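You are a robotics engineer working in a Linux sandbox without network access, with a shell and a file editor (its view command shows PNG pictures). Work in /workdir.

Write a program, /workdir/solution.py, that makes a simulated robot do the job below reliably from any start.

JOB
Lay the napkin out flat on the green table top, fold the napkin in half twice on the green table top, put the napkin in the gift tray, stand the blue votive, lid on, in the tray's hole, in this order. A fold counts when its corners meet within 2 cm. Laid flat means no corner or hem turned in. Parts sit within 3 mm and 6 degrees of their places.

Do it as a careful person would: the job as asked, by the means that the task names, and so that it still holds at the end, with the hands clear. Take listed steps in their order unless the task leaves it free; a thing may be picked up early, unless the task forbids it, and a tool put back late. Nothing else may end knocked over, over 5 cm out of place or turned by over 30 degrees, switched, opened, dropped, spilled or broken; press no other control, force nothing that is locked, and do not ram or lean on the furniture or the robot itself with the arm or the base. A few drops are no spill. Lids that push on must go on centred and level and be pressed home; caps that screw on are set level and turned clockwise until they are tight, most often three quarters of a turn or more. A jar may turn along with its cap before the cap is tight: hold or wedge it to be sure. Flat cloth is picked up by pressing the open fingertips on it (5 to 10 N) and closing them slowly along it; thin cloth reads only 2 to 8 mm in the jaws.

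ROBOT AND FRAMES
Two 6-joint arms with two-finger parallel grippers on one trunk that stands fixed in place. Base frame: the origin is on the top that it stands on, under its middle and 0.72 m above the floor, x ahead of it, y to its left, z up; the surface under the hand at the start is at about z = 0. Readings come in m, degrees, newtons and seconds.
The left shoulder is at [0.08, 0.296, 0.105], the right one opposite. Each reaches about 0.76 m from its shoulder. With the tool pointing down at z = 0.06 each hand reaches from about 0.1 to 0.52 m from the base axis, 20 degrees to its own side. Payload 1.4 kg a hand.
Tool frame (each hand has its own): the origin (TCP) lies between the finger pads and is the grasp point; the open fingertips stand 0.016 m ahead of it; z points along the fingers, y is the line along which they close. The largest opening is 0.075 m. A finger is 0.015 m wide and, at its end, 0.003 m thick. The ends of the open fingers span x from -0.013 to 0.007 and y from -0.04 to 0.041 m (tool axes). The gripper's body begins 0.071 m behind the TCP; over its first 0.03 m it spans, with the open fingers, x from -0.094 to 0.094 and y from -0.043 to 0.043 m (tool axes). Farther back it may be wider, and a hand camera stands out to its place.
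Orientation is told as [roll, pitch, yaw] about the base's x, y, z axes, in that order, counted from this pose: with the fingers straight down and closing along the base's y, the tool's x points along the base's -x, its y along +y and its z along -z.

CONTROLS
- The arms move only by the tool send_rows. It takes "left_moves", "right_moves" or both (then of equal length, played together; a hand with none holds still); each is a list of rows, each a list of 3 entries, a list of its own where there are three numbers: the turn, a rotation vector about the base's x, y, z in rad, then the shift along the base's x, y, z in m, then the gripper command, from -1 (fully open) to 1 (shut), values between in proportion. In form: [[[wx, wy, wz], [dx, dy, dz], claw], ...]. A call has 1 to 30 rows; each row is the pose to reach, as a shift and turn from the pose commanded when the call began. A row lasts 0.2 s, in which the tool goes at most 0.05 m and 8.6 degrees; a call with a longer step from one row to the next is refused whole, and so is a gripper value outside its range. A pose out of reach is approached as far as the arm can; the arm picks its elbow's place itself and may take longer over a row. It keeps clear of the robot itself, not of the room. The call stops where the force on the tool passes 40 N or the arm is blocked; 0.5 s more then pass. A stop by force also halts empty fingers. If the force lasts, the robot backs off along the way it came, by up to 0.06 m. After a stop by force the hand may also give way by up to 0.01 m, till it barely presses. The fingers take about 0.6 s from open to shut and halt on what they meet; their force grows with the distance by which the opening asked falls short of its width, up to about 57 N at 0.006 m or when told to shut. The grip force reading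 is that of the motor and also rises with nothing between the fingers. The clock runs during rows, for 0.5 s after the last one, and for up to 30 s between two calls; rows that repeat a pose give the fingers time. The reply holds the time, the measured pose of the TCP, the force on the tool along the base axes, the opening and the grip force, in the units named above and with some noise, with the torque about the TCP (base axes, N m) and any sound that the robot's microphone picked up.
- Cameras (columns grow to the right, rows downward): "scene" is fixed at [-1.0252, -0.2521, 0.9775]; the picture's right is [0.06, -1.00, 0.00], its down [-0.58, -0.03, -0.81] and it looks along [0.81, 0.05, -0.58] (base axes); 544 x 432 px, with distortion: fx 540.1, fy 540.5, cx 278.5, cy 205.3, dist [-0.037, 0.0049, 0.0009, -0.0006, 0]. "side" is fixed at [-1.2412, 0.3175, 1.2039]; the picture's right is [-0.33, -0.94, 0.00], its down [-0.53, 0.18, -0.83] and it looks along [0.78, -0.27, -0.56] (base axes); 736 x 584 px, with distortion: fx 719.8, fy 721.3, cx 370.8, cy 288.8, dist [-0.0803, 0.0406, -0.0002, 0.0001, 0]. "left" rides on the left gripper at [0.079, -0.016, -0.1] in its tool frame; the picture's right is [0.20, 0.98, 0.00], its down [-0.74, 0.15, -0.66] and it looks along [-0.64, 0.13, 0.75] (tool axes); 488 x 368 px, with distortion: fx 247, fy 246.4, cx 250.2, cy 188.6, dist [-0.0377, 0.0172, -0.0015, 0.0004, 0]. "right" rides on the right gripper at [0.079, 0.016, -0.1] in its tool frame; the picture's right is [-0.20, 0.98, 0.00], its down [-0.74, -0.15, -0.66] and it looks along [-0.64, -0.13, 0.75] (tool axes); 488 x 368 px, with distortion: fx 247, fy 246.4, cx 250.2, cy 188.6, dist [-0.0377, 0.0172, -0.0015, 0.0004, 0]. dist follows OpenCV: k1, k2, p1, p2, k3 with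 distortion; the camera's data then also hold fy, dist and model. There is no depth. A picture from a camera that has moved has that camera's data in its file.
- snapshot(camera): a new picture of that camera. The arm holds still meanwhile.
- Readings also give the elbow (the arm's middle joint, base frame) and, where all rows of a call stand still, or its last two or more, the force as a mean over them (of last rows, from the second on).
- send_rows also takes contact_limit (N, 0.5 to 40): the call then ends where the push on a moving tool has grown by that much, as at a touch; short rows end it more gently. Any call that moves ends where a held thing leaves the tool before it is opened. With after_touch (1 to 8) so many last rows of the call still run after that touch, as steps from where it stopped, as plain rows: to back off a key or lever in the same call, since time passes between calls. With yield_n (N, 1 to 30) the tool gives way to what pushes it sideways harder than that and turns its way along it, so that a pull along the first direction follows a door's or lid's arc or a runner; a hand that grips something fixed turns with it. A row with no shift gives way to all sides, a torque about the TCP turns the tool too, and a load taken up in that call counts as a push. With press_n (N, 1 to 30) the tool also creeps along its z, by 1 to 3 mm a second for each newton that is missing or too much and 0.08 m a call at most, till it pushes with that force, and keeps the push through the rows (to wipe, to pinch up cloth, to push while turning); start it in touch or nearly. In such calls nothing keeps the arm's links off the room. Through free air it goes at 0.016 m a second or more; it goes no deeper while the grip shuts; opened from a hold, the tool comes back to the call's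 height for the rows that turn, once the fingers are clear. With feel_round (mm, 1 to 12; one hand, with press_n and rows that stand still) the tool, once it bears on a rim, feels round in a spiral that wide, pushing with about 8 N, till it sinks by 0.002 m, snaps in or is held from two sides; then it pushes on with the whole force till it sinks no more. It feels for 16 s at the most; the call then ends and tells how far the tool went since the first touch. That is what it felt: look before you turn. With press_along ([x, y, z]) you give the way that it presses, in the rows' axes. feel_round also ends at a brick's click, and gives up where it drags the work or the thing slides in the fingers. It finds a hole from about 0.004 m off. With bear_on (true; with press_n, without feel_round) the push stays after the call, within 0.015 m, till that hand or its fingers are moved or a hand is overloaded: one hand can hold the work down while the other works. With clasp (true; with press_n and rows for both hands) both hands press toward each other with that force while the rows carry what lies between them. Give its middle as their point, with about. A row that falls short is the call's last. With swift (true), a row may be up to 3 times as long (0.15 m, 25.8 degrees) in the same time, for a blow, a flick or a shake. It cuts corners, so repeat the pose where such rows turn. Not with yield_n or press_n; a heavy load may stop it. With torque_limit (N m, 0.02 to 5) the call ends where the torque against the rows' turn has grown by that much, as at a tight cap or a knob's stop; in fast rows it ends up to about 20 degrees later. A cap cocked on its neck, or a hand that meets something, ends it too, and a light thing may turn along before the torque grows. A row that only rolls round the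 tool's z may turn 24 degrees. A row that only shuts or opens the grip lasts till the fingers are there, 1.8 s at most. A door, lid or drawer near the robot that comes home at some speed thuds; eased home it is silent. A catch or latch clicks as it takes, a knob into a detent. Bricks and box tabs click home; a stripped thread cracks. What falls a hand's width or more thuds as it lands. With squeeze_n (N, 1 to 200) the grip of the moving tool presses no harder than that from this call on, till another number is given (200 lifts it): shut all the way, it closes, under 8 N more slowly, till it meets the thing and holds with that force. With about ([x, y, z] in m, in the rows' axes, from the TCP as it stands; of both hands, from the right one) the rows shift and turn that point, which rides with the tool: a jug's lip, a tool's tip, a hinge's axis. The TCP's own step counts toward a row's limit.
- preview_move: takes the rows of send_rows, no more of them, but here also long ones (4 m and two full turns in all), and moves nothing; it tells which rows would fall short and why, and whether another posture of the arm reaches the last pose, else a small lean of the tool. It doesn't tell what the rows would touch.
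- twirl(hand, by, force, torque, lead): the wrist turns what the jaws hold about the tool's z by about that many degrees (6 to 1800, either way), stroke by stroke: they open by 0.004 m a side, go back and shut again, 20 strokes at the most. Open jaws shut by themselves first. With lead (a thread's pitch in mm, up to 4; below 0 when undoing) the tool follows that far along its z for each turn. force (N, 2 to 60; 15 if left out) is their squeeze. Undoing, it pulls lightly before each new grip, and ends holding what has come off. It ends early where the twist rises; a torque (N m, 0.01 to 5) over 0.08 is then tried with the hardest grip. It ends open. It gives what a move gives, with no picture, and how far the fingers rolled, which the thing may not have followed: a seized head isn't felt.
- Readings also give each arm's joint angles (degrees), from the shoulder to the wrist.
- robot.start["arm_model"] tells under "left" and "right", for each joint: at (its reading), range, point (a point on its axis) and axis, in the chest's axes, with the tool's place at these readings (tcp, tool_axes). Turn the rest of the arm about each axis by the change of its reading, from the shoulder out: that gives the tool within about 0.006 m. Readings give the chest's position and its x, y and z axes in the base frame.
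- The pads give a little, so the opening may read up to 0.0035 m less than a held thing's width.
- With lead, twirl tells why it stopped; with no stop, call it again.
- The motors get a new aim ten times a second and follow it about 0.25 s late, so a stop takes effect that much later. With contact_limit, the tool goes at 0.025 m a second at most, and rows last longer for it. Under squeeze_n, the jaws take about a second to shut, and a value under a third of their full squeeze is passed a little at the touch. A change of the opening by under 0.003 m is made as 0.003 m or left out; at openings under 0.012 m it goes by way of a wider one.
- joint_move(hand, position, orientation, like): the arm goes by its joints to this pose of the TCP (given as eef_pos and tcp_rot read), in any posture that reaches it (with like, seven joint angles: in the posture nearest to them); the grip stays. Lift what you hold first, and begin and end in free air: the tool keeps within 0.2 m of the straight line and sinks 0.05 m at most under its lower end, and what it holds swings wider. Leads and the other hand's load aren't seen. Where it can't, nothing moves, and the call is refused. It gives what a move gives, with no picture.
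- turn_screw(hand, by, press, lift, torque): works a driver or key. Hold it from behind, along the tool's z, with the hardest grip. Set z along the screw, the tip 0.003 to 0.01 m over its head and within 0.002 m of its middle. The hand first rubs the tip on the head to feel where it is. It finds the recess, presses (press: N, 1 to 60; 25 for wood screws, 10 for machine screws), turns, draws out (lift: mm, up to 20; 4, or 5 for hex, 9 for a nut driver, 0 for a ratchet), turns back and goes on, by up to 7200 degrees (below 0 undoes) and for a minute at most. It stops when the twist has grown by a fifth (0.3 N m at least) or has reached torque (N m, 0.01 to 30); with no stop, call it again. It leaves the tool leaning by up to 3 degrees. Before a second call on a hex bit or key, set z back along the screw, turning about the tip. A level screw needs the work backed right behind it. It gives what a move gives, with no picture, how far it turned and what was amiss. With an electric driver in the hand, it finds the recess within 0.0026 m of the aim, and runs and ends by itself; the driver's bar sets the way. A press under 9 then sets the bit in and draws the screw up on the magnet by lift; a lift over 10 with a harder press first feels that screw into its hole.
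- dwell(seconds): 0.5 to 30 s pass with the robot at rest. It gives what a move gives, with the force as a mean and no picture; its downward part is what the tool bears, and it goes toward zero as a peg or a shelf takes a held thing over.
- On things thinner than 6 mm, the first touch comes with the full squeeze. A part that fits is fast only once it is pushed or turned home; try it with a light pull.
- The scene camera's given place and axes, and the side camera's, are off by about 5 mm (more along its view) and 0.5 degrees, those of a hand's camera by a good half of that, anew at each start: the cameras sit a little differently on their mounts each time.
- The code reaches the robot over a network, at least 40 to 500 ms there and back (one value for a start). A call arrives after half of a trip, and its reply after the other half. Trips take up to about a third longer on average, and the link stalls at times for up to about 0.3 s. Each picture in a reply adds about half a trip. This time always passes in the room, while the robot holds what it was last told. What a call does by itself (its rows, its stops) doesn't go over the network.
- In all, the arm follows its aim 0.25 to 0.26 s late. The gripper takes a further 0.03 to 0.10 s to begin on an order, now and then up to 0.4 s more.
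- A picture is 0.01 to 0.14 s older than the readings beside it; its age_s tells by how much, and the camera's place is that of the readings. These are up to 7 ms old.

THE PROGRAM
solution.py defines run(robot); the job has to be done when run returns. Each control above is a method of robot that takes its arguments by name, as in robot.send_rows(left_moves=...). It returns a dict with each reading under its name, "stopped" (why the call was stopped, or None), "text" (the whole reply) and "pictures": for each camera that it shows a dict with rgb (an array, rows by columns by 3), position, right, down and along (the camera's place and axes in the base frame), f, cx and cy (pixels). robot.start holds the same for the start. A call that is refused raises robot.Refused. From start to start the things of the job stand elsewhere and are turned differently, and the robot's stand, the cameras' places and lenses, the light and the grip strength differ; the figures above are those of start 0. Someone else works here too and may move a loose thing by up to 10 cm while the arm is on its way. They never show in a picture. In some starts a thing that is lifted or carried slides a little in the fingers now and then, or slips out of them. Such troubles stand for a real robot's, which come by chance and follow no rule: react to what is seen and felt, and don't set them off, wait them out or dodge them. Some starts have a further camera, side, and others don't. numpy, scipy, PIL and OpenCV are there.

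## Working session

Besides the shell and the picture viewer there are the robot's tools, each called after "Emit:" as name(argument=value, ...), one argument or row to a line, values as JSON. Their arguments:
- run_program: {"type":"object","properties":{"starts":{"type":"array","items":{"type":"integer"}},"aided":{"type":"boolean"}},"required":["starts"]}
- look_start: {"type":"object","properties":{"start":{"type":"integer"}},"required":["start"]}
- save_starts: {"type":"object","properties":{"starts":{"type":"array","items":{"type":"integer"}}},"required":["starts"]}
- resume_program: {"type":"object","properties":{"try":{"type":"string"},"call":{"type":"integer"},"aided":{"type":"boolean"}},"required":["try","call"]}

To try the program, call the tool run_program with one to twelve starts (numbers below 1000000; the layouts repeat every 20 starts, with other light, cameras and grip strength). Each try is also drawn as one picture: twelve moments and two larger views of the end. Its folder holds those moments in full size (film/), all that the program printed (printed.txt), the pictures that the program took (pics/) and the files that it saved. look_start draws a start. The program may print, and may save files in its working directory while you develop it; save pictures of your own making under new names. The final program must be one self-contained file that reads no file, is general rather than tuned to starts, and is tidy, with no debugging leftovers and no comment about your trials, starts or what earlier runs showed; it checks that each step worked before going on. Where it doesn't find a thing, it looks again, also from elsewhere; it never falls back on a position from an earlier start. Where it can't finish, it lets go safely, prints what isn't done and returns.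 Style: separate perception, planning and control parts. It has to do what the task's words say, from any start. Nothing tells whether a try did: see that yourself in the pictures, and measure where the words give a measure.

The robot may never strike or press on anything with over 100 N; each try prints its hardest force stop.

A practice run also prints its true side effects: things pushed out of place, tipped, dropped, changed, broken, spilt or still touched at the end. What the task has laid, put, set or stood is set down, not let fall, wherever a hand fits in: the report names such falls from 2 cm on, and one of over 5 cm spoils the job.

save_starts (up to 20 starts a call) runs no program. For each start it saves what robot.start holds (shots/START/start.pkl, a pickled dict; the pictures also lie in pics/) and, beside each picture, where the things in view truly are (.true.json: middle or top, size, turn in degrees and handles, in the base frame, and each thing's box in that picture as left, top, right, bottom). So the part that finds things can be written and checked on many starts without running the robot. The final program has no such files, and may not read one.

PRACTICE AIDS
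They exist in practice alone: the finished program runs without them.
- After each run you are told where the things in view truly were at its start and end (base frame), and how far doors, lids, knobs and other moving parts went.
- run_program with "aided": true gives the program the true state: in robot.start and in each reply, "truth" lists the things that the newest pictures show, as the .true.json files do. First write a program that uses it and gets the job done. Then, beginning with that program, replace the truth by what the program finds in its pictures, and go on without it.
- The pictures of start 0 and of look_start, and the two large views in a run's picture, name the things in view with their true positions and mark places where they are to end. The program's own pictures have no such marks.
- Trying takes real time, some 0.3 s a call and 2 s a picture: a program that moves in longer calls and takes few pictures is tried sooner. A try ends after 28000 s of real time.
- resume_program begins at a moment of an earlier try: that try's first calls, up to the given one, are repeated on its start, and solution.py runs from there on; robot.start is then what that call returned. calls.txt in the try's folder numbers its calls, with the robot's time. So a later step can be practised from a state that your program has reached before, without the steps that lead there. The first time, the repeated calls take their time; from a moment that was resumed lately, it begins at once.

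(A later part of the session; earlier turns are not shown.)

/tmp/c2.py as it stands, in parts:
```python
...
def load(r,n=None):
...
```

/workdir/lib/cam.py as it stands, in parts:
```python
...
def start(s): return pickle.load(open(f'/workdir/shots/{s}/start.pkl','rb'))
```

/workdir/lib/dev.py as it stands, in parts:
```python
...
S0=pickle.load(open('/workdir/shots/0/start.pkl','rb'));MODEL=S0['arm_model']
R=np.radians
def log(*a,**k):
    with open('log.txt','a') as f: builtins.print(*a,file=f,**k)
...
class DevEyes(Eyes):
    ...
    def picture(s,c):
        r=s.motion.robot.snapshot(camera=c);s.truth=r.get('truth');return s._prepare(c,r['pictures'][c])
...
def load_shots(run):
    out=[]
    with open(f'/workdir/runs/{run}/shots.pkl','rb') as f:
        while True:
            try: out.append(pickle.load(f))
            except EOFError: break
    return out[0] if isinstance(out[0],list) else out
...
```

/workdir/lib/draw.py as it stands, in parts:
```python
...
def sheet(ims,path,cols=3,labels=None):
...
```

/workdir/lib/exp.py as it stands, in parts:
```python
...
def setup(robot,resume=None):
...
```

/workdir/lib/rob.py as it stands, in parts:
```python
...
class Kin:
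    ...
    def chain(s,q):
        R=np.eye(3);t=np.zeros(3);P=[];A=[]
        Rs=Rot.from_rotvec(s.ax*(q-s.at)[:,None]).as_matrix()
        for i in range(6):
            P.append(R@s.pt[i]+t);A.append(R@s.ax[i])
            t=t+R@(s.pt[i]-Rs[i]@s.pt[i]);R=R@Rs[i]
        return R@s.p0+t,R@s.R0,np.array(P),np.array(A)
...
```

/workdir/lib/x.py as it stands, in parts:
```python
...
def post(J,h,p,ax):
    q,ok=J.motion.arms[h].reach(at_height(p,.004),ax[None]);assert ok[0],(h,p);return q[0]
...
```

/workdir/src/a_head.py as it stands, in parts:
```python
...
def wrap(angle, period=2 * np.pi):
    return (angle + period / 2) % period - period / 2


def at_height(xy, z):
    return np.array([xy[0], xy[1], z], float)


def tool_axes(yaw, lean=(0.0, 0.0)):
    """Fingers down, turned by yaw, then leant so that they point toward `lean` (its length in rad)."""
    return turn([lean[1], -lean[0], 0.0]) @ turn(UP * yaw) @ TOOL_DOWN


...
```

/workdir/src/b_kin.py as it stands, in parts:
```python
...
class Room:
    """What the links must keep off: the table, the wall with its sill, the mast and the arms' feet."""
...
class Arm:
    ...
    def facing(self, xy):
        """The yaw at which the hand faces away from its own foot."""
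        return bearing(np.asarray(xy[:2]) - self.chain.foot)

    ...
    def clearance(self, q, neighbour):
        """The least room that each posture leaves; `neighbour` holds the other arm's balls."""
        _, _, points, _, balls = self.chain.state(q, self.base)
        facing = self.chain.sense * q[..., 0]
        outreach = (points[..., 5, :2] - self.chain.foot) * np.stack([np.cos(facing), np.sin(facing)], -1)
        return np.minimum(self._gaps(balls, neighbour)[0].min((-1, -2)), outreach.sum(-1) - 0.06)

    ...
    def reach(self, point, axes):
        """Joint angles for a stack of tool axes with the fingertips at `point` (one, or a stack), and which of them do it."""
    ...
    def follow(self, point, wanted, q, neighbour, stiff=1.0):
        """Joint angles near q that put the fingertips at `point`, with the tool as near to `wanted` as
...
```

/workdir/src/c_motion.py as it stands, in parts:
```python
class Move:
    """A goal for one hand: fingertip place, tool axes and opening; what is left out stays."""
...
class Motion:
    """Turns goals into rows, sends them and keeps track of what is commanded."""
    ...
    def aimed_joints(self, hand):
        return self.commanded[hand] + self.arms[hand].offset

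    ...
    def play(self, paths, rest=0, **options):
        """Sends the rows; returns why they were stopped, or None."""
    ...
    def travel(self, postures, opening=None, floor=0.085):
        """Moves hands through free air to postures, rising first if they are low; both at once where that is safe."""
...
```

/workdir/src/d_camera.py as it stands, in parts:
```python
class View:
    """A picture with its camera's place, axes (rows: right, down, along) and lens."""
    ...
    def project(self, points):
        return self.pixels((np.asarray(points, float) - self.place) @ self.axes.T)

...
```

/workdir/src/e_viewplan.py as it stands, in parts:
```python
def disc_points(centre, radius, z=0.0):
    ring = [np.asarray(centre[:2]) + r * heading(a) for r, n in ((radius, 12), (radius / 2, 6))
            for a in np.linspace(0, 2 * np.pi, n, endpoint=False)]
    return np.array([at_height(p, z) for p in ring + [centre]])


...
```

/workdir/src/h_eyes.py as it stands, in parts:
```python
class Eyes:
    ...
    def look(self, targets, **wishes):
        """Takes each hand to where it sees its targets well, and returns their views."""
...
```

```bash
cd /workdir; ls start0/pics shots/0 shots/0/pics; cat shots/0/pics/*scene*.true.json | head -c 3000; cat lib/draw.py lib/last.py lib/tv.py lib/sv.py lib/hs.py
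```

```text
shots/0:
pics
start.pkl

shots/0/pics:
000_left.json
000_left.png
000_left.true.json
000_right.json
000_right.png
000_right.true.json
000_scene.json
000_scene.png
000_scene.true.json
000_side.json
000_side.png
000_side.true.json

start0/pics:
000_left.json
000_left.png
000_right.json
000_right.png
000_scene.json
000_scene.png
000_side.json
000_side.png
{"time_s": 0.0, "things": [{"name": "napkin", "centre": [0.152, -0.068, 0.019], "corners": [[0.091, -0.169, 0.031], [0.175, -0.161, 0.016], [0.192, 0.036, 0.006], [0.147, 0.044, 0.019]], "top_z": 0.072, "own_corners": [[0.138, 0.032, 0.001], [0.22, -0.03, 0.001], [0.109, -0.098, 0.022], [0.199, -0.034, 0.025]], "lies_open": 0.21, "box": [209, 221, 281, 260]}, {"name": "gift tray", "top": [0.21, -0.707, 0.005], "size": [0.202, 0.196], "yaw": 90.0}, {"name": "votive candle", "centre": [0.038, -0.537, 0.027], "size": [0.054, 0.054, 0.054], "yaw": 33.0, "tilt": 0, "foot_top_z": [0.0, 0.054], "box": [407, 254, 431, 280]}, {"name": "votive lid", "centre": [0.008, -0.628, 0.015], "size": [0.054, 0.054, 0.03], "yaw": 96.0, "tilt": 0, "foot_top_z": [0.0, 0.03], "box": [444, 275, 466, 291]}, {"name": "gift tray", "centre": [0.21, -0.67, 0.014], "size": [0.29, 0.21, 0.028], "yaw": -90.0, "tilt": 0, "foot_top_z": [0.0, 0.028], "box": [401, 206, 520, 263]}, {"name": "door lever", "centre": [0.472, 0.561, 0.301], "handles": [[0.394, 0.592, 0.302]], "moves": "turns", "axis": [-1.0, 0.0, 0.0], "pivot": [0.452, 0.522, 0.3], "now": -0.0, "shut_open": [0.0, 40.0], "box": [14, 93, 62, 108]}]}import numpy as np, cv2
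from cam import Cam
def seg(a,b,n=30): return np.linspace(a,b,n)
def circ(c,r,n=40): t=np.linspace(0,2*np.pi,n); return np.c_[c[0]+r*np.cos(t),c[1]+r*np.sin(t),np.full(n,c[2])]
def rect(x0,x1,y0,y1,z): P=np.array([[x0,y0,z],[x1,y0,z],[x1,y1,z],[x0,y1,z],[x0,y0,z]]); return np.vstack([seg(P[i],P[i+1]) for i in range(4)])
def overlay(cam,curves,sc=1,col=(0,255,255),im=None):
    if im is None: im=cv2.resize(cam.rgb,None,fx=sc,fy=sc,interpolation=cv2.INTER_CUBIC)
    for P in curves:
        P=np.atleast_2d(P);q=(P-cam.C)@cam.R.T; ok=(q[:,2]>0.02)&(np.hypot(q[:,0],q[:,1])<1.6*q[:,2])
        uv=(cam.proj(P)+.5)*sc-.5
        if len(P)==1 and ok[0]: cv2.circle(im,tuple((uv[0]*16).astype(int)),3*16,col,1,cv2.LINE_AA,4)
        for i in range(len(P)-1):
            if ok[i] and ok[i+1]: cv2.line(im,tuple((uv[i]*16).astype(int)),tuple((uv[i+1]*16).astype(int)),col,1,cv2.LINE_AA,4)
    return im
def sheet(ims,path,cols=3,labels=None):
    h=max(i.shape[0] for i in ims);w=max(i.shape[1] for i in ims);rows=-(-len(ims)//cols)
    W=np.zeros((rows*h,cols*w,3),np.uint8)
    for k,i in enumerate(ims):
        i=np.ascontiguousarray(i if i.ndim==3 else np.dstack([i]*3)).copy()
        cv2.putText(i,str(k if labels is None else labels[k]),(4,14),0,.5,(255,255,0),1,cv2.LINE_AA)
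        W[k//cols*h:k//cols*h+i.shape[0],k%cols*w:k%cols*w+i.shape[1]]=i
    cv2.imwrite(path,W[:,:,::-1])
"""last.py [n] [cols] : log and pictures of the last n runs"""
import sys,glob,os;sys.path.insert(0,'/workdir/lib')
from cview import *
runs=sorted(os.listdir('/workdir/runs'))[-int(sys.argv[1]) if len(sys.argv)>1 else -1:];ims=[];lab=[]
for r in runs:
    print('==',r);print(''.join(l[:200].rstrip('\n')+'\n' for l in open(f'/workdir/runs/{r}/log.txt')),end='')
    for i,s in enumerate(load_shots(r)):
        if s['cam'] in HANDS and s['tag'] not in('close','start'):ims.append(cv2.resize(s['pic']['rgb'][:310,20:470],None,fx=.85,fy=.85,interpolation=cv2.INTER_AREA));lab.append(f"{r[:3]} {i} {s['tag']} {s['cam'][0]}")
sheet(ims,'/workdir/view/a.png',int(sys.argv[2]) if len(sys.argv)>2 else 4,lab)
"""tv.py run:index ... : rectified top views with the true corners"""
import sys;sys.path.insert(0,'/workdir/lib')
from cview import *
import os
ims=[];lab=[];sc=float(os.environ.get('SC',1.3));box=eval(os.environ.get('BOX','[.03,.41,-.2,.2]'))
for a in sys.argv[1:]:
    r,ii=a.split(':');r=[x for x in sorted(os.listdir('/workdir/runs')) if x.startswith(r)][0];S=load_shots(r)
    for i in ii.split(','):
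        s=S[int(i)];cv=ClothView(view_of(s),[(box[0]+box[1])/2,(box[2]+box[3])/2],max(box[1]-box[0],box[3]-box[2])/2+.01,FE.open_table)
        ims.append(draw_cloth(cv,cv.corners(),truth_of(s),sc=sc,box=box));lab.append(f'{r[:3]} {i}')
sheet(ims,'/workdir/view/a.png',int(os.environ.get('COLS',3)),lab)
"""sv.py RUNPREFIX starts : sheet of the surveys"""
import sys;sys.path.insert(0,'/workdir/lib')
from cview import *
run=sys.argv[1];ims=[];lab=[];rows=[]
for n in sys.argv[2].split(','):
    S=load_shots(f'{run}_start{n}');tags=[]
    for s in S:
        if s['tag'] not in tags+['start','close','hang']:tags.append(s['tag'])
    row=[]
    for t in tags:
        ss=[s for s in S if s['tag']==t];M=ClothMap([.2,0],.36,FE.open_table)
        for s in ss:M.add(view_of(s))
        cv=max(M.views,key=lambda v:v.area)
        row.append((draw_cloth(cv,M.corners(),truth_of(ss[-1]),sc=.62,box=[.02,.41,-.28,.28]),f'{n} {t}'))
    rows.append(row)
W=max(map(len,rows))
for r in rows:
    r+=[(np.zeros_like(r[0][0]),'')]*(W-len(r));ims+=[a for a,_ in r];lab+=[b for _,b in r]
sheet(ims,'/workdir/view/a.png',W,lab)
import sys;sys.path.insert(0,'/workdir/lib')
from cview import *
ims=[];lab=[]
for run in sys.argv[1].split(','):
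  ss=[s for s in load_shots(run) if s['tag'] in sys.argv[2].split(',')]
  ims+=[cv2.resize(s['pic']['rgb'][:290,90:400],None,fx=.8,fy=.8) for s in ss];lab+=[f"{run[-2:]} {i} {s['tag']}" for i,s in enumerate(ss)]
sheet(ims,'/workdir/view/a.png',int(sys.argv[3]),lab)
```

View /workdir/start0/pics/000_side.png

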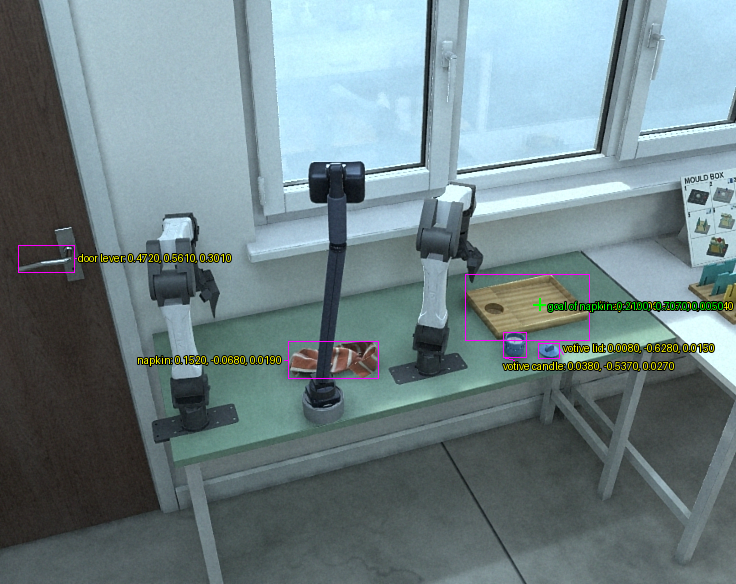

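```bash
cd /workdir; python -c "
import json,glob
for n in list(range(20))+[20,21,28,36,39,59,1000,1019]:
    T={}
    for f in glob.glob(f'shots/{n}/pics/*.true.json'):
        for t in json.load(open(f))['things']:
            T[t['name']+('T' if 'top' in t else '')]=t
    print(n,*[f\"{k[:9]} {T[k]['centre']} {T[k].get('yaw')} {T[k].get('size') if n==0 else ''}\" for k in ('votive candle','votive lid','gift tray') if k in T],[k for k in T if k not in('napkin','votive candle','votive lid','gift tray','gift trayT','door lever')])
"
python -c "
import sys;sys.path.insert(0,'lib')
from dev import *
from draw import sheet
ims=[]
for n in range(20):
    S=pickle.load(open(f'shots/{n}/start.pkl','rb'));v=View(S['pictures']['scene']);c=v.project([.1,-.62+(.6 if n==19 else 0),0]).astype(int)
    im=np.pad(v.rgb,((100,100),(100,100),(0,0)));ims.append(cv2.resize(im[c[1]+50:c[1]+140,c[0]+20:c[0]+190],None,fx=2.2,fy=2.2,interpolation=cv2.INTER_CUBIC))
sheet(ims,'view/a.png',4)
"
```

```text
0 votive ca [0.038, -0.537, 0.027] 33.0 [0.054, 0.054, 0.054] votive li [0.008, -0.628, 0.015] 96.0 [0.054, 0.054, 0.03] gift tray [0.21, -0.67, 0.014] -90.0 [0.29, 0.21, 0.028] []
1 votive ca [0.014, -0.458, 0.027] -133.0  votive li [0.032, -0.668, 0.015] 144.0  gift tray [0.21, -0.67, 0.014] -90.0  []
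2 votive ca [0.02, -0.573, 0.027] -45.0  votive li [0.023, -0.671, 0.015] -4.0  gift tray [0.21, -0.67, 0.014] -90.0  ['green table topT']
3 votive ca [0.023, -0.599, 0.027] -101.0  votive li [0.05, -0.79, 0.015] -76.0  gift tray [0.21, -0.67, 0.014] -90.0  ['green table topT']
4 votive ca [0.012, -0.444, 0.027] 179.0  votive li [0.015, -0.761, 0.015] 158.0  gift tray [0.21, -0.67, 0.014] -90.0  ['green table topT']
5 votive ca [0.012, -0.487, 0.027] -153.0  votive li [0.031, -0.639, 0.015] 115.0  gift tray [0.21, -0.67, 0.014] -90.0  []
6 votive ca [0.027, -0.549, 0.027] 21.0  votive li [0.014, -0.653, 0.015] 82.0  gift tray [0.21, -0.67, 0.014] -90.0  []
7 votive ca [0.05, -0.543, 0.027] -108.0  votive li [0.012, -0.777, 0.015] -164.0  gift tray [0.21, -0.67, 0.014] -90.0  ['green table topT']
8 votive ca [0.003, -0.554, 0.027] 156.0  votive li [0.019, -0.657, 0.015] -164.0  gift tray [0.21, -0.67, 0.014] -90.0  ['green table topT']
9 votive ca [0.017, -0.524, 0.027] -158.0  votive li [0.022, -0.663, 0.015] 148.0  gift tray [0.21, -0.67, 0.014] -90.0  ['green table topT']
10 votive ca [0.0, -0.494, 0.027] -99.0  votive li [0.037, -0.628, 0.015] 66.0  gift tray [0.21, -0.67, 0.014] -90.0  ['green table topT']
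11 votive ca [0.076, -0.477, 0.027] -94.0  votive li [0.022, -0.683, 0.015] -132.0  gift tray [0.21, -0.67, 0.014] -90.0  ['green table topT']
12 votive ca [0.036, -0.545, 0.027] 51.0  votive li [0.033, -0.699, 0.015] 88.0  gift tray [0.21, -0.67, 0.014] -90.0  ['green table topT']
13 votive ca [0.04, -0.598, 0.027] 57.0  votive li [0.01, -0.736, 0.015] -107.0  gift tray [0.21, -0.67, 0.014] -90.0  ['green table topT']
14 votive ca [0.025, -0.567, 0.027] -104.0  votive li [0.026, -0.754, 0.015] -2.0  gift tray [0.21, -0.67, 0.014] -90.0  ['green table topT']
15 votive ca [0.031, -0.661, 0.027] -30.0  votive li [0.039, -0.745, 0.015] 91.0  gift tray [0.21, -0.67, 0.014] -90.0  ['green table topT']
16 votive ca [0.019, -0.48, 0.027] 77.0  votive li [0.034, -0.772, 0.015] -31.0  gift tray [0.21, -0.67, 0.014] -90.0  ['green table topT']
17 votive ca [0.054, -0.468, 0.027] -45.0  votive li [0.031, -0.591, 0.015] 166.0  gift tray [0.21, -0.67, 0.014] -90.0  ['green table topT']
18 votive ca [0.035, -0.573, 0.027] 56.0  votive li [0.024, -0.724, 0.015] -78.0  gift tray [0.21, -0.67, 0.014] -90.0  ['green table topT']
19 votive ca [0.083, 0.154, 0.027] 47.0  votive li [0.014, -0.109, 0.015] -43.0  gift tray [0.21, -0.07, 0.014] -90.0  ['green table topT']
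20 votive ca [0.038, -0.537, 0.027] 33.0  votive li [0.008, -0.628, 0.015] 96.0  gift tray [0.21, -0.67, 0.014] -90.0  []
21 votive ca [0.014, -0.458, 0.027] -133.0  votive li [0.032, -0.668, 0.015] 144.0  gift tray [0.21, -0.67, 0.014] -90.0  []
28 votive ca [0.003, -0.554, 0.027] 156.0  votive li [0.019, -0.657, 0.015] -164.0  gift tray [0.21, -0.67, 0.014] -90.0  ['green table topT']
36 votive ca [0.019, -0.48, 0.027] 77.0  votive li [0.034, -0.772, 0.015] -31.0  gift tray [0.21, -0.67, 0.014] -90.0  ['green table topT']
39 votive ca [0.083, 0.154, 0.027] 47.0  votive li [0.014, -0.109, 0.015] -43.0  gift tray [0.21, -0.07, 0.014] -90.0  ['green table topT', 'short wall', 'long wall']
59 votive ca [0.083, 0.154, 0.027] 47.0  votive li [0.014, -0.109, 0.015] -43.0  gift tray [0.21, -0.07, 0.014] -90.0  ['green table topT', 'short wall', 'long wall']
1000 votive ca [0.038, -0.537, 0.027] 33.0  votive li [0.008, -0.628, 0.015] 96.0  gift tray [0.21, -0.67, 0.014] -90.0  ['green table topT']
1019 votive ca [0.083, 0.154, 0.027] 47.0  votive li [0.014, -0.109, 0.015] -43.0  gift tray [0.21, -0.07, 0.014] -90.0  ['short wall', 'long wall']
```

View /workdir/view/a.png

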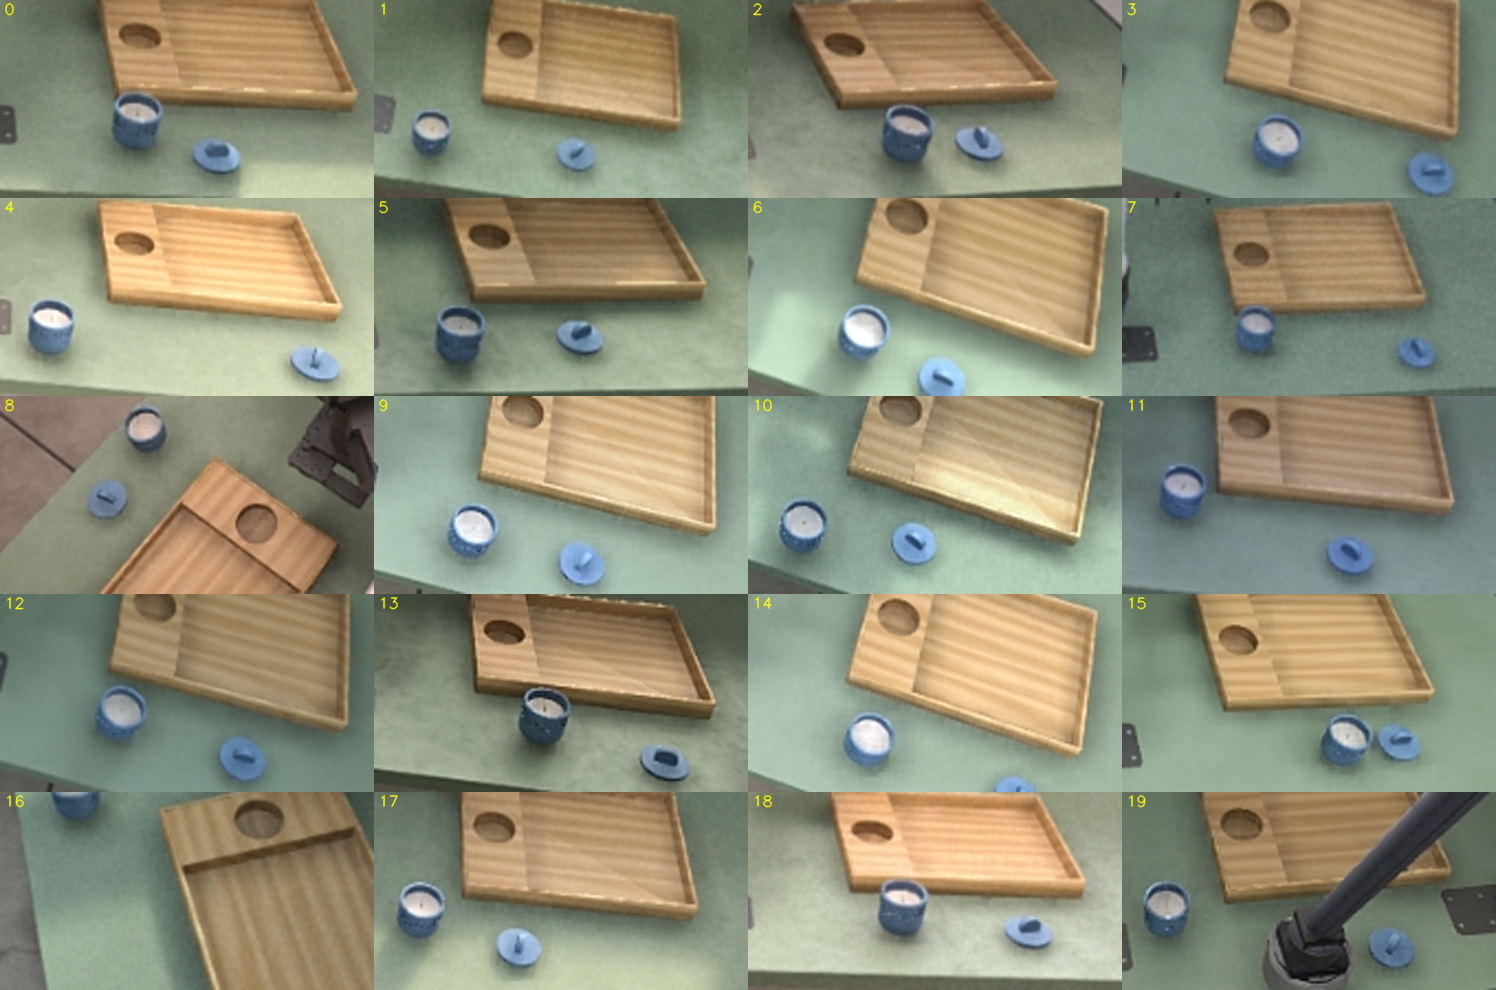

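```bash
cd /workdir
cat > solution.py <<'E'
import sys; sys.path.insert(0,'/workdir/lib')
from x import *
FAKE=False
def run(robot):
    J=setup(robot,'013_start4');m,e,H=J.motion,J.eyes,J.hands;h=Rr;arm=m.arms[h]
    K={}
    def upd():
        for t in e.truth or []:
            if 'centre' in t:K[t['name']]=t
    def pic(tag):
        e.tag=tag;e.picture(h);upd();log(tag,m.reply['clock'],'tip',m.tip(h)[0],'open',m.reply['right_opening'],'F',m.reply['right_force'],*[f"{k[-3:]} {K[k]['centre']} {K[k]['yaw']} {K[k]['tilt']}" for k in('votive lid','votive candle','gift tray') if k in K])
    upd();C=lambda k:np.array(K[k]['centre'])
    e.tag='over';e.look({h:disc_points([.1,-.66],.22)});upd()
    e.tag='tray';e.look({h:np.vstack([disc_points([.21,-.565],.06),[[.105,-.525,0],[.315,-.525,0],[.105,-.815,0],[.315,-.815,0]]])},lowest=.12);upd()
    e.tag='pair';e.look({h:np.vstack([disc_points(C('votive lid'),.04),disc_points(C('votive candle'),.04,.04)])},lowest=.12);upd()
    lid=C('votive lid');f=arm.facing(lid);yaw=f+wrap(R(K['votive lid']['yaw'])-f,np.pi);ax=tool_axes(yaw)
    def above(p,ax,z):
        q,_=arm.follow(at_height(p,z),ax,post(J,h,p,ax),None);r=m.travel({h:q},floor=.08)
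    above(lid,ax,.09);pic('lid9')
    m.go({h:Move(at_height(lid,.045),ax)},rest=1);pic('lid4')
    m.go({h:Move(at_height(lid,.017),ax,.03)},speed=.08,rest=1);pic('lid2')
    m.go({h:Move(opening=0)},least_rows=3,squeeze_n=20,rest=2);pic('grip')
    m.go({h:Move(at_height(lid,.1))},rest=1);pic('lift')
    v=C('votive candle');ax=tool_axes(yaw+arm.facing(v)-f)
    m.go({h:Move(at_height(v,.1),ax)},rest=1);pic('ov10')
    m.go({h:Move(at_height(v,.078),ax)},rest=1,speed=.08);pic('ov8')
    log(m.go({h:Move(at_height(v,.055),ax)},speed=.025,contact_limit=5));pic('touch')
    log(m.play({h:[(m.aimed_joints(h),0)]*10},press_n=10,feel_round=4),m.reply['text'][:300]);pic('felt')
    m.go({h:Move(opening=.075)},least_rows=3);m.go({h:Move(at_height(v,.11),tool_axes(arm.facing(v)))},rest=1);pic('on')
    v=C('votive candle')
    m.go({h:Move(at_height(v,.03))},rest=1,speed=.1);pic('round')
    m.go({h:Move(opening=0)},least_rows=3,squeeze_n=20,rest=2);pic('grip')
    hole=np.array([.21,-.565]);ax=tool_axes(arm.facing(hole))
    m.go({h:[Move(at_height(v,.09)),Move(at_height(hole,.09),ax)]},rest=1);pic('oh9')
    m.go({h:Move(at_height(hole,.066))},rest=1,speed=.08);pic('oh6')
    log(m.go({h:Move(at_height(hole,.025))},speed=.025,contact_limit=5));pic('touch')
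    log(m.play({h:[(m.aimed_joints(h),0)]*10},press_n=8,feel_round=5),m.reply['text'][:300]);pic('felt')
    m.go({h:Move(opening=.075)},least_rows=3);m.go({h:Move(at_height(hole,.12))},rest=1);pic('done')
E
python - <<'E'
import sys;sys.path.insert(0,'/workdir/lib')
from dev import *
m=Motion(type('r',(),dict(start=S0)),MODEL);a=m.arms['right'];a.room=Room(.448,[x.chain.foot for x in m.arms.values()])
print(np.degrees(a.chain.low),np.degrees(a.chain.high))
for p in [(.05,-.79),(.012,-.777),(.012,-.444),(0,-.494),(-.03,-.42),(.21,-.565),(.0,-.85),(.21,-.778)]:
    for z in (.015,.05,.1):
        ys=np.radians(np.arange(-120,121,30))+a.facing(p);q,ok=a.reach(np.r_[p,z],np.array([tool_axes(y) for y in ys]));print(p,z,ok.astype(int),(1000*a.clearance(q,None)).round())
E
```

```text
[-148.  -88.    2.  -88.    2. -118.] [173. 118. 175.  88. 178. 118.]
(0.05, -0.79) 0.015 [1 1 0 0 0 0 0 1 1] [ 58.  58.   8. -37. -62. -37.   8.  58.  58.]
(0.05, -0.79) 0.05 [1 0 0 0 0 0 0 0 1] [ 93.  73.  13. -53. -56. -53.  13.  74.  93.]
(0.05, -0.79) 0.1 [0 0 0 0 0 0 0 0 0] [109.  69. -25. -43. -41. -43. -25.  69. 109.]
(0.012, -0.777) 0.015 [1 1 1 0 0 0 1 1 1] [ 58.  58.  58.  -4. -17.  -4.  58.  58.  58.]
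(0.012, -0.777) 0.05 [1 0 0 0 0 0 0 0 1] [ 93.  92.  36.   2. -37.   2.  36.  92.  93.]
(0.012, -0.777) 0.1 [0 0 0 0 0 0 0 0 0] [137.  75.  -5. -28. -31. -28.  -5.  75. 137.]
(0.012, -0.444) 0.015 [1 1 1 1 1 1 1 1 1] [-16.  -4.  17. -17. -38. -17.  17.  -4. -16.]
(0.012, -0.444) 0.05 [1 1 1 1 1 1 1 1 1] [-12.  -3.  18.  -3. -27.  -3.  18.  -3. -12.]
(0.012, -0.444) 0.1 [1 1 1 1 1 1 1 1 1] [10. 13. 28. 14. -8. 14. 28. 13. 10.]
(0, -0.494) 0.015 [1 1 1 1 1 1 1 1 1] [32. 47. 58. 29. 11. 29. 58. 47. 32.]
(0, -0.494) 0.05 [1 1 1 1 1 1 1 1 1] [34. 47. 67. 33. 13. 33. 67. 47. 34.]
(0, -0.494) 0.1 [1 1 1 1 1 1 1 1 1] [51. 59. 76. 41. 20. 41. 76. 59. 51.]
(-0.03, -0.42) 0.015 [1 1 1 1 1 1 1 1 1] [-17.  -5.  16. -19. -40. -19.  16.  -5. -17.]
(-0.03, -0.42) 0.05 [1 1 1 1 1 1 1 1 1] [-14.  -5.  16.  -4. -28.  -4.  16.  -5. -14.]
(-0.03, -0.42) 0.1 [1 1 1 1 1 1 1 1 1] [ 9. 11. 26. 13. -9. 13. 26. 11.  9.]
(0.21, -0.565) 0.015 [1 1 1 1 1 1 1 1 1] [58. 58. 58. 58. 58. 57. 49. 53. 58.]
(0.21, -0.565) 0.05 [1 1 1 1 1 1 1 1 1] [59. 70. 93. 93. 76. 57. 49. 53. 69.]
(0.21, -0.565) 0.1 [1 1 1 1 1 1 1 1 1] [ 59.  70. 101.  90.  69.  57.  49.  53.  69.]
(0.0, -0.85) 0.015 [0 0 0 0 0 0 0 0 0] [ -89. -124. -140. -156. -157. -156. -140. -124.  -89.]
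(0.0, -0.85) 0.05 [0 0 0 0 0 0 0 0 0] [ -79. -106. -127. -142. -143. -142. -127. -106.  -79.]
(0.0, -0.85) 0.1 [0 0 0 0 0 0 0 0 0] [ -65.  -84. -113. -126. -126. -126. -113.  -84.  -65.]
(0.21, -0.778) 0.015 [1 0 0 0 0 0 0 0 1] [ 58.  52. -30. -81. -82. -81. -30.  52.  58.]
(0.21, -0.778) 0.05 [0 0 0 0 0 0 0 0 0] [ 61.  31. -52. -71. -70. -71. -52.  31.  72.]
(0.21, -0.778) 0.1 [0 0 0 0 0 0 0 0 0] [ 57. -10. -44. -52. -52. -52. -44. -10.  69.]
```

Emit:
run_program(
  starts=[0,6,9,10],
  aided=true,
)

```text
start 0: the program ran to its end; ended at 85 s after 42 calls; force stops 0; side effects: none; picture: runs/040_start0/film.png
truly, at the start (base frame, m): napkin middle [0.152, -0.068, 0.019], its own corners [[0.138, 0.032, 0.001], [0.22, -0.03, 0.001], [0.109, -0.098, 0.022], [0.199, -0.034, 0.025]], 21% lying open; gift tray top [0.21, -0.707, 0.005], turned 90.0 degrees; votive candle middle [0.038, -0.537, 0.027], turned 33.0 degrees; votive lid middle [0.008, -0.628, 0.015], turned 96.0 degrees; gift tray middle [0.21, -0.67, 0.014], turned -90.0 degrees; door lever middle [0.472, 0.561, 0.301], turned to -0.0 degrees (shut 0.0, open 40.0)
truly, at the end (base frame, m): napkin middle [0.152, -0.068, 0.019], its own corners [[0.138, 0.032, 0.001], [0.22, -0.03, 0.001], [0.109, -0.098, 0.022], [0.199, -0.034, 0.025]], 21% lying open; gift tray top [0.21, -0.707, 0.005], turned 90.0 degrees; votive candle middle [0.21, -0.567, 0.035], turned 56.0 degrees; votive lid middle [0.204, -0.559, 0.069], turned 138.0 degrees; gift tray middle [0.21, -0.67, 0.014], turned -90.0 degrees; door lever middle [0.472, 0.561, 0.301], turned to -0.0 degrees (shut 0.0, open 40.0)
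truly, parts that move: door lever turns from 0 (shut) to 40 (open) degrees: -0 at the start, -0 to -0 on the way, -0 at the end

start 6: the program ran to its end; ended at 79 s after 42 calls; force stops 0; side effects: none; picture: runs/040_start6/film.png
truly, at the start (base frame, m): napkin middle [0.142, -0.024, 0.018], its own corners [[0.116, 0.065, 0.001], [0.2, 0.022, 0.005], [0.154, -0.085, 0.029], [0.155, 0.017, 0.035]], 23% lying open; gift tray top [0.21, -0.707, 0.005], turned 90.0 degrees; votive candle middle [0.027, -0.549, 0.027], turned 21.0 degrees; votive lid middle [0.014, -0.653, 0.015], turned 82.0 degrees; gift tray middle [0.21, -0.67, 0.014], turned -90.0 degrees; door lever middle [0.472, 0.561, 0.301], turned to -0.0 degrees (shut 0.0, open 40.0)
truly, at the end (base frame, m): napkin middle [0.142, -0.024, 0.018], its own corners [[0.116, 0.065, 0.001], [0.2, 0.022, 0.005], [0.154, -0.085, 0.029], [0.155, 0.017, 0.035]], 23% lying open; gift tray top [0.21, -0.707, 0.005], turned 90.0 degrees; votive candle middle [0.209, -0.566, 0.032], turned 61.0 degrees; votive lid middle [0.21, -0.566, 0.068], turned 123.0 degrees; gift tray middle [0.21, -0.67, 0.014], turned -90.0 degrees; door lever middle [0.472, 0.561, 0.301], turned to -0.0 degrees (shut 0.0, open 40.0)
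truly, parts that move: door lever turns from 0 (shut) to 40 (open) degrees: -0 at the start, -0 to -0 on the way, -0 at the end

start 9: the program ran to its end; ended at 121 s after 42 calls; force stops 1, the hardest at 48 N; side effects: gt tray is still touched; gt tray does not stay where it was left; picture: runs/040_start9/film.png
truly, at the start (base frame, m): napkin middle [0.151, 0.006, 0.016], its own corners [[0.123, 0.09, 0.001], [0.212, 0.055, 0.011], [0.161, -0.067, 0.027], [0.189, 0.037, 0.009]], 23% lying open; green table top top [0.198, -0.32, 0.0], turned 90.0 degrees; gift tray top [0.21, -0.707, 0.005], turned 90.0 degrees; votive candle middle [0.017, -0.524, 0.027], turned -158.0 degrees; votive lid middle [0.022, -0.663, 0.015], turned 148.0 degrees; gift tray middle [0.21, -0.67, 0.014], turned -90.0 degrees; door lever middle [0.472, 0.561, 0.301], turned to -0.0 degrees (shut 0.0, open 40.0)
truly, at the end (base frame, m): napkin middle [0.151, 0.006, 0.016], its own corners [[0.123, 0.09, 0.001], [0.212, 0.055, 0.011], [0.161, -0.067, 0.027], [0.189, 0.037, 0.009]], 23% lying open; gift tray top [0.213, -0.732, 0.111], turned 90.0 degrees; votive candle middle [0.027, -0.53, 0.027], turned 136.0 degrees; votive lid middle [0.003, -0.709, 0.015], turned 147.0 degrees; gift tray middle [0.213, -0.694, 0.118], turned -90.0 degrees; door lever middle [0.472, 0.561, 0.301], turned to -0.0 degrees (shut 0.0, open 40.0)
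truly, parts that move: door lever turns from 0 (shut) to 40 (open) degrees: -0 at the start, -0 to -0 on the way, -0 at the end

start 10: the program ran to its end; ended at 92 s after 42 calls; force stops 0; side effects: none; picture: runs/040_start10/film.png
truly, at the start (base frame, m): napkin middle [0.195, 0.004, 0.019], its own corners [[0.145, 0.088, 0.001], [0.235, 0.068, 0.005], [0.209, -0.069, 0.042], [0.214, 0.065, 0.035]], 23% lying open; green table top top [0.199, -0.32, 0.0], turned 90.0 degrees; gift tray top [0.21, -0.707, 0.005], turned 90.0 degrees; votive candle middle [0.0, -0.494, 0.027], turned -99.0 degrees; votive lid middle [0.037, -0.628, 0.015], turned 66.0 degrees; gift tray middle [0.21, -0.67, 0.014], turned -90.0 degrees; door lever middle [0.472, 0.561, 0.301], turned to -0.0 degrees (shut 0.0, open 40.0)
truly, at the end (base frame, m): napkin middle [0.195, 0.004, 0.019], its own corners [[0.145, 0.088, 0.001], [0.235, 0.068, 0.005], [0.209, -0.069, 0.042], [0.214, 0.065, 0.035]], 23% lying open; green table top top [0.199, -0.32, 0.0], turned 90.0 degrees; gift tray top [0.21, -0.707, 0.005], turned 90.0 degrees; votive candle middle [0.208, -0.566, 0.032], turned -50.0 degrees; votive lid middle [0.208, -0.566, 0.068], turned 101.0 degrees; gift tray middle [0.21, -0.67, 0.014], turned -90.0 degrees; door lever middle [0.472, 0.561, 0.301], turned to -0.0 degrees (shut 0.0, open 40.0)
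truly, parts that move: door lever turns from 0 (shut) to 40 (open) degrees: -0 at the start, -0 to -0 on the way, -0 at the end
```

```bash
cd /workdir; cat runs/040_start0/log.txt runs/040_start9/log.txt | cut -c1-330; python - <<'E'
import sys;sys.path.insert(0,'/workdir/lib')
from dev import *
from draw import sheet
S=[s for s in load_shots('040_start6') if s['cam']=='right'][1:]
sheet([s['pic']['rgb'][:330,40:460] for s in S],'view/a.png',4,[s['tag'] for s in S])
E
```

```text
lid9 18.9 tip [ 0.009 -0.628  0.091] open 0.075 F [0.4, 2.6, -0.5] lid [0.008, -0.628, 0.015] 96.0 0 dle [0.091, -0.459, 0.027] 36.0 0 ray [0.21, -0.67, 0.014] -90.0 0
lid4 21.1 tip [ 0.009 -0.628  0.046] open 0.075 F [-0.4, 0.3, 1.1] lid [0.008, -0.628, 0.015] 96.0 0 dle [0.091, -0.459, 0.027] 36.0 0 ray [0.21, -0.67, 0.014] -90.0 0
lid2 23.3 tip [ 0.008 -0.627  0.018] open 0.0301 F [-0.4, -0.2, 2.2] lid [0.008, -0.628, 0.015] 96.0 0 dle [0.091, -0.459, 0.027] 36.0 0 ray [0.21, -0.67, 0.014] -90.0 0
grip 26.9 tip [ 0.008 -0.627  0.018] open 0.0074 F [0.5, 0.6, 2.7] lid [0.003, -0.628, 0.015] 96.0 0 dle [0.091, -0.459, 0.027] 36.0 0 ray [0.21, -0.67, 0.014] -90.0 0
lift 29.3 tip [ 0.008 -0.629  0.099] open 0.0074 F [1.2, 0.7, -1.7] lid [0.002, -0.632, 0.096] 96.0 1 dle [0.091, -0.459, 0.027] 36.0 0 ray [0.21, -0.67, 0.014] -90.0 0
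ov10 32.4 tip [ 0.092 -0.462  0.101] open 0.0074 F [0.0, -1.7, -0.2] lid [0.088, -0.464, 0.103] 116.0 1 dle [0.091, -0.459, 0.027] 36.0 0 ray [0.21, -0.67, 0.014] -90.0 0
ov8 34.6 tip [ 0.091 -0.46   0.08 ] open 0.0074 F [-0.3, 0.4, 1.2] lid [0.089, -0.462, 0.082] 117.0 2 dle [0.091, -0.459, 0.027] 36.0 0 ray [0.21, -0.67, 0.014] -90.0 0
stopped in row 4 (right hand): the force on the tool changed by as much as was asked; the commanded pose now lies on the row's line, as far along as the tool got
touch 37.0 tip [ 0.09  -0.46   0.069] open 0.0074 F [-0.1, 0.2, -0.4] lid [0.088, -0.463, 0.07] 118.0 4 dle [0.09, -0.459, 0.027] 36.0 1 ray [0.21, -0.67, 0.014] -90.0 0
   ! send_rows 42.1 stopped in row 10 (right hand): it sank and bears again, or is held from two sides; the commanded pose is now the measured one []
stopped in row 10 (right hand): it sank and bears again, or is held from two sides; the commanded pose is now the measured one clock: 42.1
left_eef_pos: [0.2996, 0.2422, 0.1329]
left_tcp_rot: [-0.3, 0.1, -0.1]
left_force: [-0.2, -0.7, 0.5]
left_mean force: [0.08, -0.05, 0.02]
left_wrist_torque: [0.01, 0.02, -0.03]
left_opening: 0.075
left_gripper_force: 0.1
left_joint angles: [11.4, 3.8, 0.0, 98.9, 77.3, 89.7, 11.3]
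left_el
felt 42.1 tip [ 0.092 -0.457  0.062] open 0.0074 F [-1.1, 0.6, 0.8] lid [0.09, -0.46, 0.064] 118.0 3 dle [0.09, -0.459, 0.028] 36.0 3 ray [0.21, -0.67, 0.014] -90.0 0
on 46.5 tip [ 0.09  -0.459  0.11 ] open 0.0745 F [0.3, 1.8, -0.1] lid [0.091, -0.458, 0.063] 118.0 0 dle [0.091, -0.458, 0.027] 36.0 0 ray [0.21, -0.67, 0.014] -90.0 0
round 49.2 tip [ 0.09  -0.458  0.03 ] open 0.0745 F [0.3, 0.1, 0.4] lid [0.091, -0.458, 0.063] 118.0 0 dle [0.091, -0.458, 0.027] 36.0 0 ray [0.21, -0.67, 0.014] -90.0 0
grip 53.0 tip [ 0.091 -0.458  0.029] open 0.0533 F [0.5, 0.8, -0.3] lid [0.09, -0.458, 0.063] 118.0 1 dle [0.09, -0.458, 0.027] 37.0 1 ray [0.21, -0.67, 0.014] -90.0 0
oh9 56.4 tip [ 0.21  -0.564  0.09 ] open 0.0533 F [1.0, -2.5, -2.0] lid [0.203, -0.556, 0.124] 137.0 18 dle [0.209, -0.565, 0.089] 54.0 18 ray [0.21, -0.67, 0.014] -90.0 0
oh6 58.7 tip [ 0.211 -0.564  0.066] open 0.0533 F [-1.0, -0.7, -1.0] lid [0.205, -0.556, 0.099] 137.0 18 dle [0.21, -0.565, 0.065] 54.0 18 ray [0.21, -0.67, 0.014] -90.0 0
stopped in row 9 (right hand): the force on the tool changed by as much as was asked; the commanded pose now lies on the row's line, as far along as the tool got
touch 62.0 tip [ 0.21  -0.565  0.035] open 0.0533 F [1.1, -2.2, -0.9] lid [0.204, -0.555, 0.069] 137.0 19 dle [0.211, -0.565, 0.035] 54.0 19 ray [0.21, -0.67, 0.014] -90.0 0
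None clock: 80.3
left_eef_pos: [0.2996, 0.2422, 0.1328]
left_tcp_rot: [-0.3, 0.1, -0.1]
left_force: [0.8, 0.0, 0.3]
left_mean force: [0.01, 0.07, 0.0]
left_wrist_torque: [-0.01, -0.02, -0.03]
left_opening: 0.075
left_gripper_force: 0.0
left_joint angles: [11.4, 3.8, 0.0, 98.9, 77.3, 89.7, 11.3]
left_elbo
felt 80.3 tip [ 0.208 -0.569  0.03 ] open 0.0531 F [1.9, 0.4, 8.8] lid [0.204, -0.559, 0.069] 138.0 16 dle [0.21, -0.567, 0.034] 56.0 16 ray [0.21, -0.67, 0.014] -90.0 0
   go: fell short {'right': array([ 0.214, -0.581,  0.113])}
done 84.4 tip [ 0.214 -0.582  0.113] open 0.075 F [0.1, 0.8, -0.5] lid [0.204, -0.559, 0.069] 138.0 15 dle [0.21, -0.567, 0.035] 56.0 15 ray [0.21, -0.67, 0.014] -90.0 0
lid9 18.6 tip [ 0.021 -0.668  0.09 ] open 0.075 F [-0.3, 2.3, -1.3] lid [0.022, -0.663, 0.015] 148.0 0 dle [0.017, -0.524, 0.027] -158.0 0 ray [0.21, -0.67, 0.014] -90.0 0
lid4 20.5 tip [ 0.021 -0.663  0.045] open 0.075 F [-1.0, -0.2, 1.2] lid [0.003, -0.709, 0.015] 147.0 0 dle [0.017, -0.524, 0.027] -158.0 0 ray [0.21, -0.67, 0.014] -90.0 0
lid2 22.4 tip [ 0.021 -0.663  0.017] open 0.03 F [-0.3, -0.7, 0.7] lid [0.003, -0.709, 0.015] 147.0 0 dle [0.017, -0.524, 0.027] -158.0 0 ray [0.21, -0.67, 0.014] -90.0 0
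grip 25.8 tip [ 0.021 -0.663  0.016] open 0.0002 F [0.0, -1.5, 0.9] lid [0.003, -0.709, 0.015] 147.0 0 dle [0.017, -0.524, 0.027] -158.0 0 ray [0.21, -0.67, 0.014] -90.0 0
lift 27.9 tip [ 0.022 -0.663  0.098] open 0.0002 F [-0.8, 1.0, -3.1] lid [0.003, -0.709, 0.015] 147.0 0 dle [0.017, -0.524, 0.027] -158.0 0 ray [0.21, -0.67, 0.014] -90.0 0
ov10 30.1 tip [ 0.019 -0.526  0.1  ] open 0.0002 F [0.1, -1.6, 0.5] lid [0.003, -0.709, 0.015] 147.0 0 dle [0.017, -0.524, 0.027] -158.0 0 ray [0.21, -0.67, 0.014] -90.0 0
ov8 32.0 tip [ 0.019 -0.526  0.079] open 0.0002 F [-0.6, -0.1, -0.4] lid [0.003, -0.709, 0.015] 147.0 0 dle [0.017, -0.524, 0.027] -158.0 0 ray [0.21, -0.67, 0.014] -90.0 0
None
touch 34.3 tip [ 0.017 -0.524  0.055] open 0.0002 F [-0.2, -0.2, 0.3] lid [0.003, -0.709, 0.015] 147.0 0 dle [0.017, -0.524, 0.027] -158.0 0 ray [0.21, -0.67, 0.014] -90.0 0
None clock: 53.0
left_eef_pos: [0.3, 0.2418, 0.1303]
left_tcp_rot: [-0.2, 0.0, -0.1]
left_force: [-0.5, -0.7, -0.3]
left_mean force: [0.04, -0.02, -0.07]
left_wrist_torque: [-0.02, -0.03, -0.03]
left_opening: 0.075
left_gripper_force: 0.1
left_joint angles: [11.4, 3.8, 0.0, 99.4, 76.7, 89.8, 11.3]
left_e
felt 53.0 tip [ 0.018 -0.524  0.043] open 0.0001 F [-0.5, -1.9, 8.7] lid [0.003, -0.709, 0.015] 147.0 0 dle [0.016, -0.524, 0.027] -159.0 0 ray [0.21, -0.67, 0.014] -90.0 0
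on 68.0 tip [ 0.019 -0.529  0.105] open 0.0307 F [0.1, -3.8, -0.4] lid [0.003, -0.709, 0.015] 147.0 0 dle [0.022, -0.53, 0.087] 136.0 4 ray [0.21, -0.67, 0.014] -90.0 0
   ! send_rows 70.9 stopped in row 6 (right hand): the force on the tool passed its limit at 48 N (the readings are from after the stop); the commanded pose is now the measured one []
   go: stopped in row 6 (right hand): the force on the tool passed  {'right': array([ 0.024, -0.531,  0.045])}
round 70.9 tip [ 0.024 -0.531  0.045] open 0.0309 F [1.0, 1.4, 6.0] lid [0.003, -0.709, 0.015] 147.0 0 dle [0.027, -0.532, 0.028] 136.0 5 ray [0.21, -0.67, 0.014] -90.0 0
grip 79.6 tip [ 0.024 -0.531  0.045] open 0.0 F [-0.1, 0.4, -0.3] lid [0.003, -0.709, 0.015] 147.0 0 dle [0.027, -0.53, 0.027] 136.0 0 ray [0.21, -0.67, 0.014] -90.0 0
oh9 82.7 tip [ 0.21  -0.564  0.089] open 0.0 F [-1.1, 2.3, -1.6] lid [0.003, -0.709, 0.015] 147.0 0 dle [0.027, -0.53, 0.027] 136.0 0 ray [0.21, -0.67, 0.014] -90.0 0
oh6 84.6 tip [ 0.209 -0.564  0.066] open 0.0 F [-0.2, 0.5, 1.1] lid [0.003, -0.709, 0.015] 147.0 0 dle [0.027, -0.53, 0.027] 136.0 0 ray [0.21, -0.67, 0.014] -90.0 0
None
touch 87.8 tip [ 0.21  -0.566  0.026] open 0.0 F [-1.0, -0.5, 0.6] lid [0.003, -0.709, 0.015] 147.0 0 dle [0.027, -0.53, 0.027] 136.0 0 ray [0.21, -0.67, 0.014] -90.0 0
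None clock: 107.0
left_eef_pos: [0.3, 0.2418, 0.1303]
left_tcp_rot: [-0.2, 0.0, -0.1]
left_force: [0.5, -0.7, 0.5]
left_mean force: [0.03, -0.01, -0.08]
left_wrist_torque: [-0.02, 0.03, 0.01]
left_opening: 0.075
left_gripper_force: 0.1
left_joint angles: [11.4, 3.8, 0.0, 99.4, 76.7, 89.8, 11.3]
left_elbo
felt 107.0 tip [ 0.21  -0.57   0.006] open 0.0 F [2.7, 1.5, 9.6] lid [0.003, -0.709, 0.015] 147.0 0 dle [0.027, -0.53, 0.027] 136.0 0 ray [0.21, -0.674, 0.014] -90.0 0
   go: fell short {'right': array([ 0.208, -0.585,  0.112])}
done 120.6 tip [ 0.208 -0.585  0.111] open 0.0373 F [0.3, 0.6, -5.3] lid [0.003, -0.709, 0.015] 147.0 0 dle [0.027, -0.53, 0.027] 136.0 0 ray [0.213, -0.694, 0.118] -90.0 3
```

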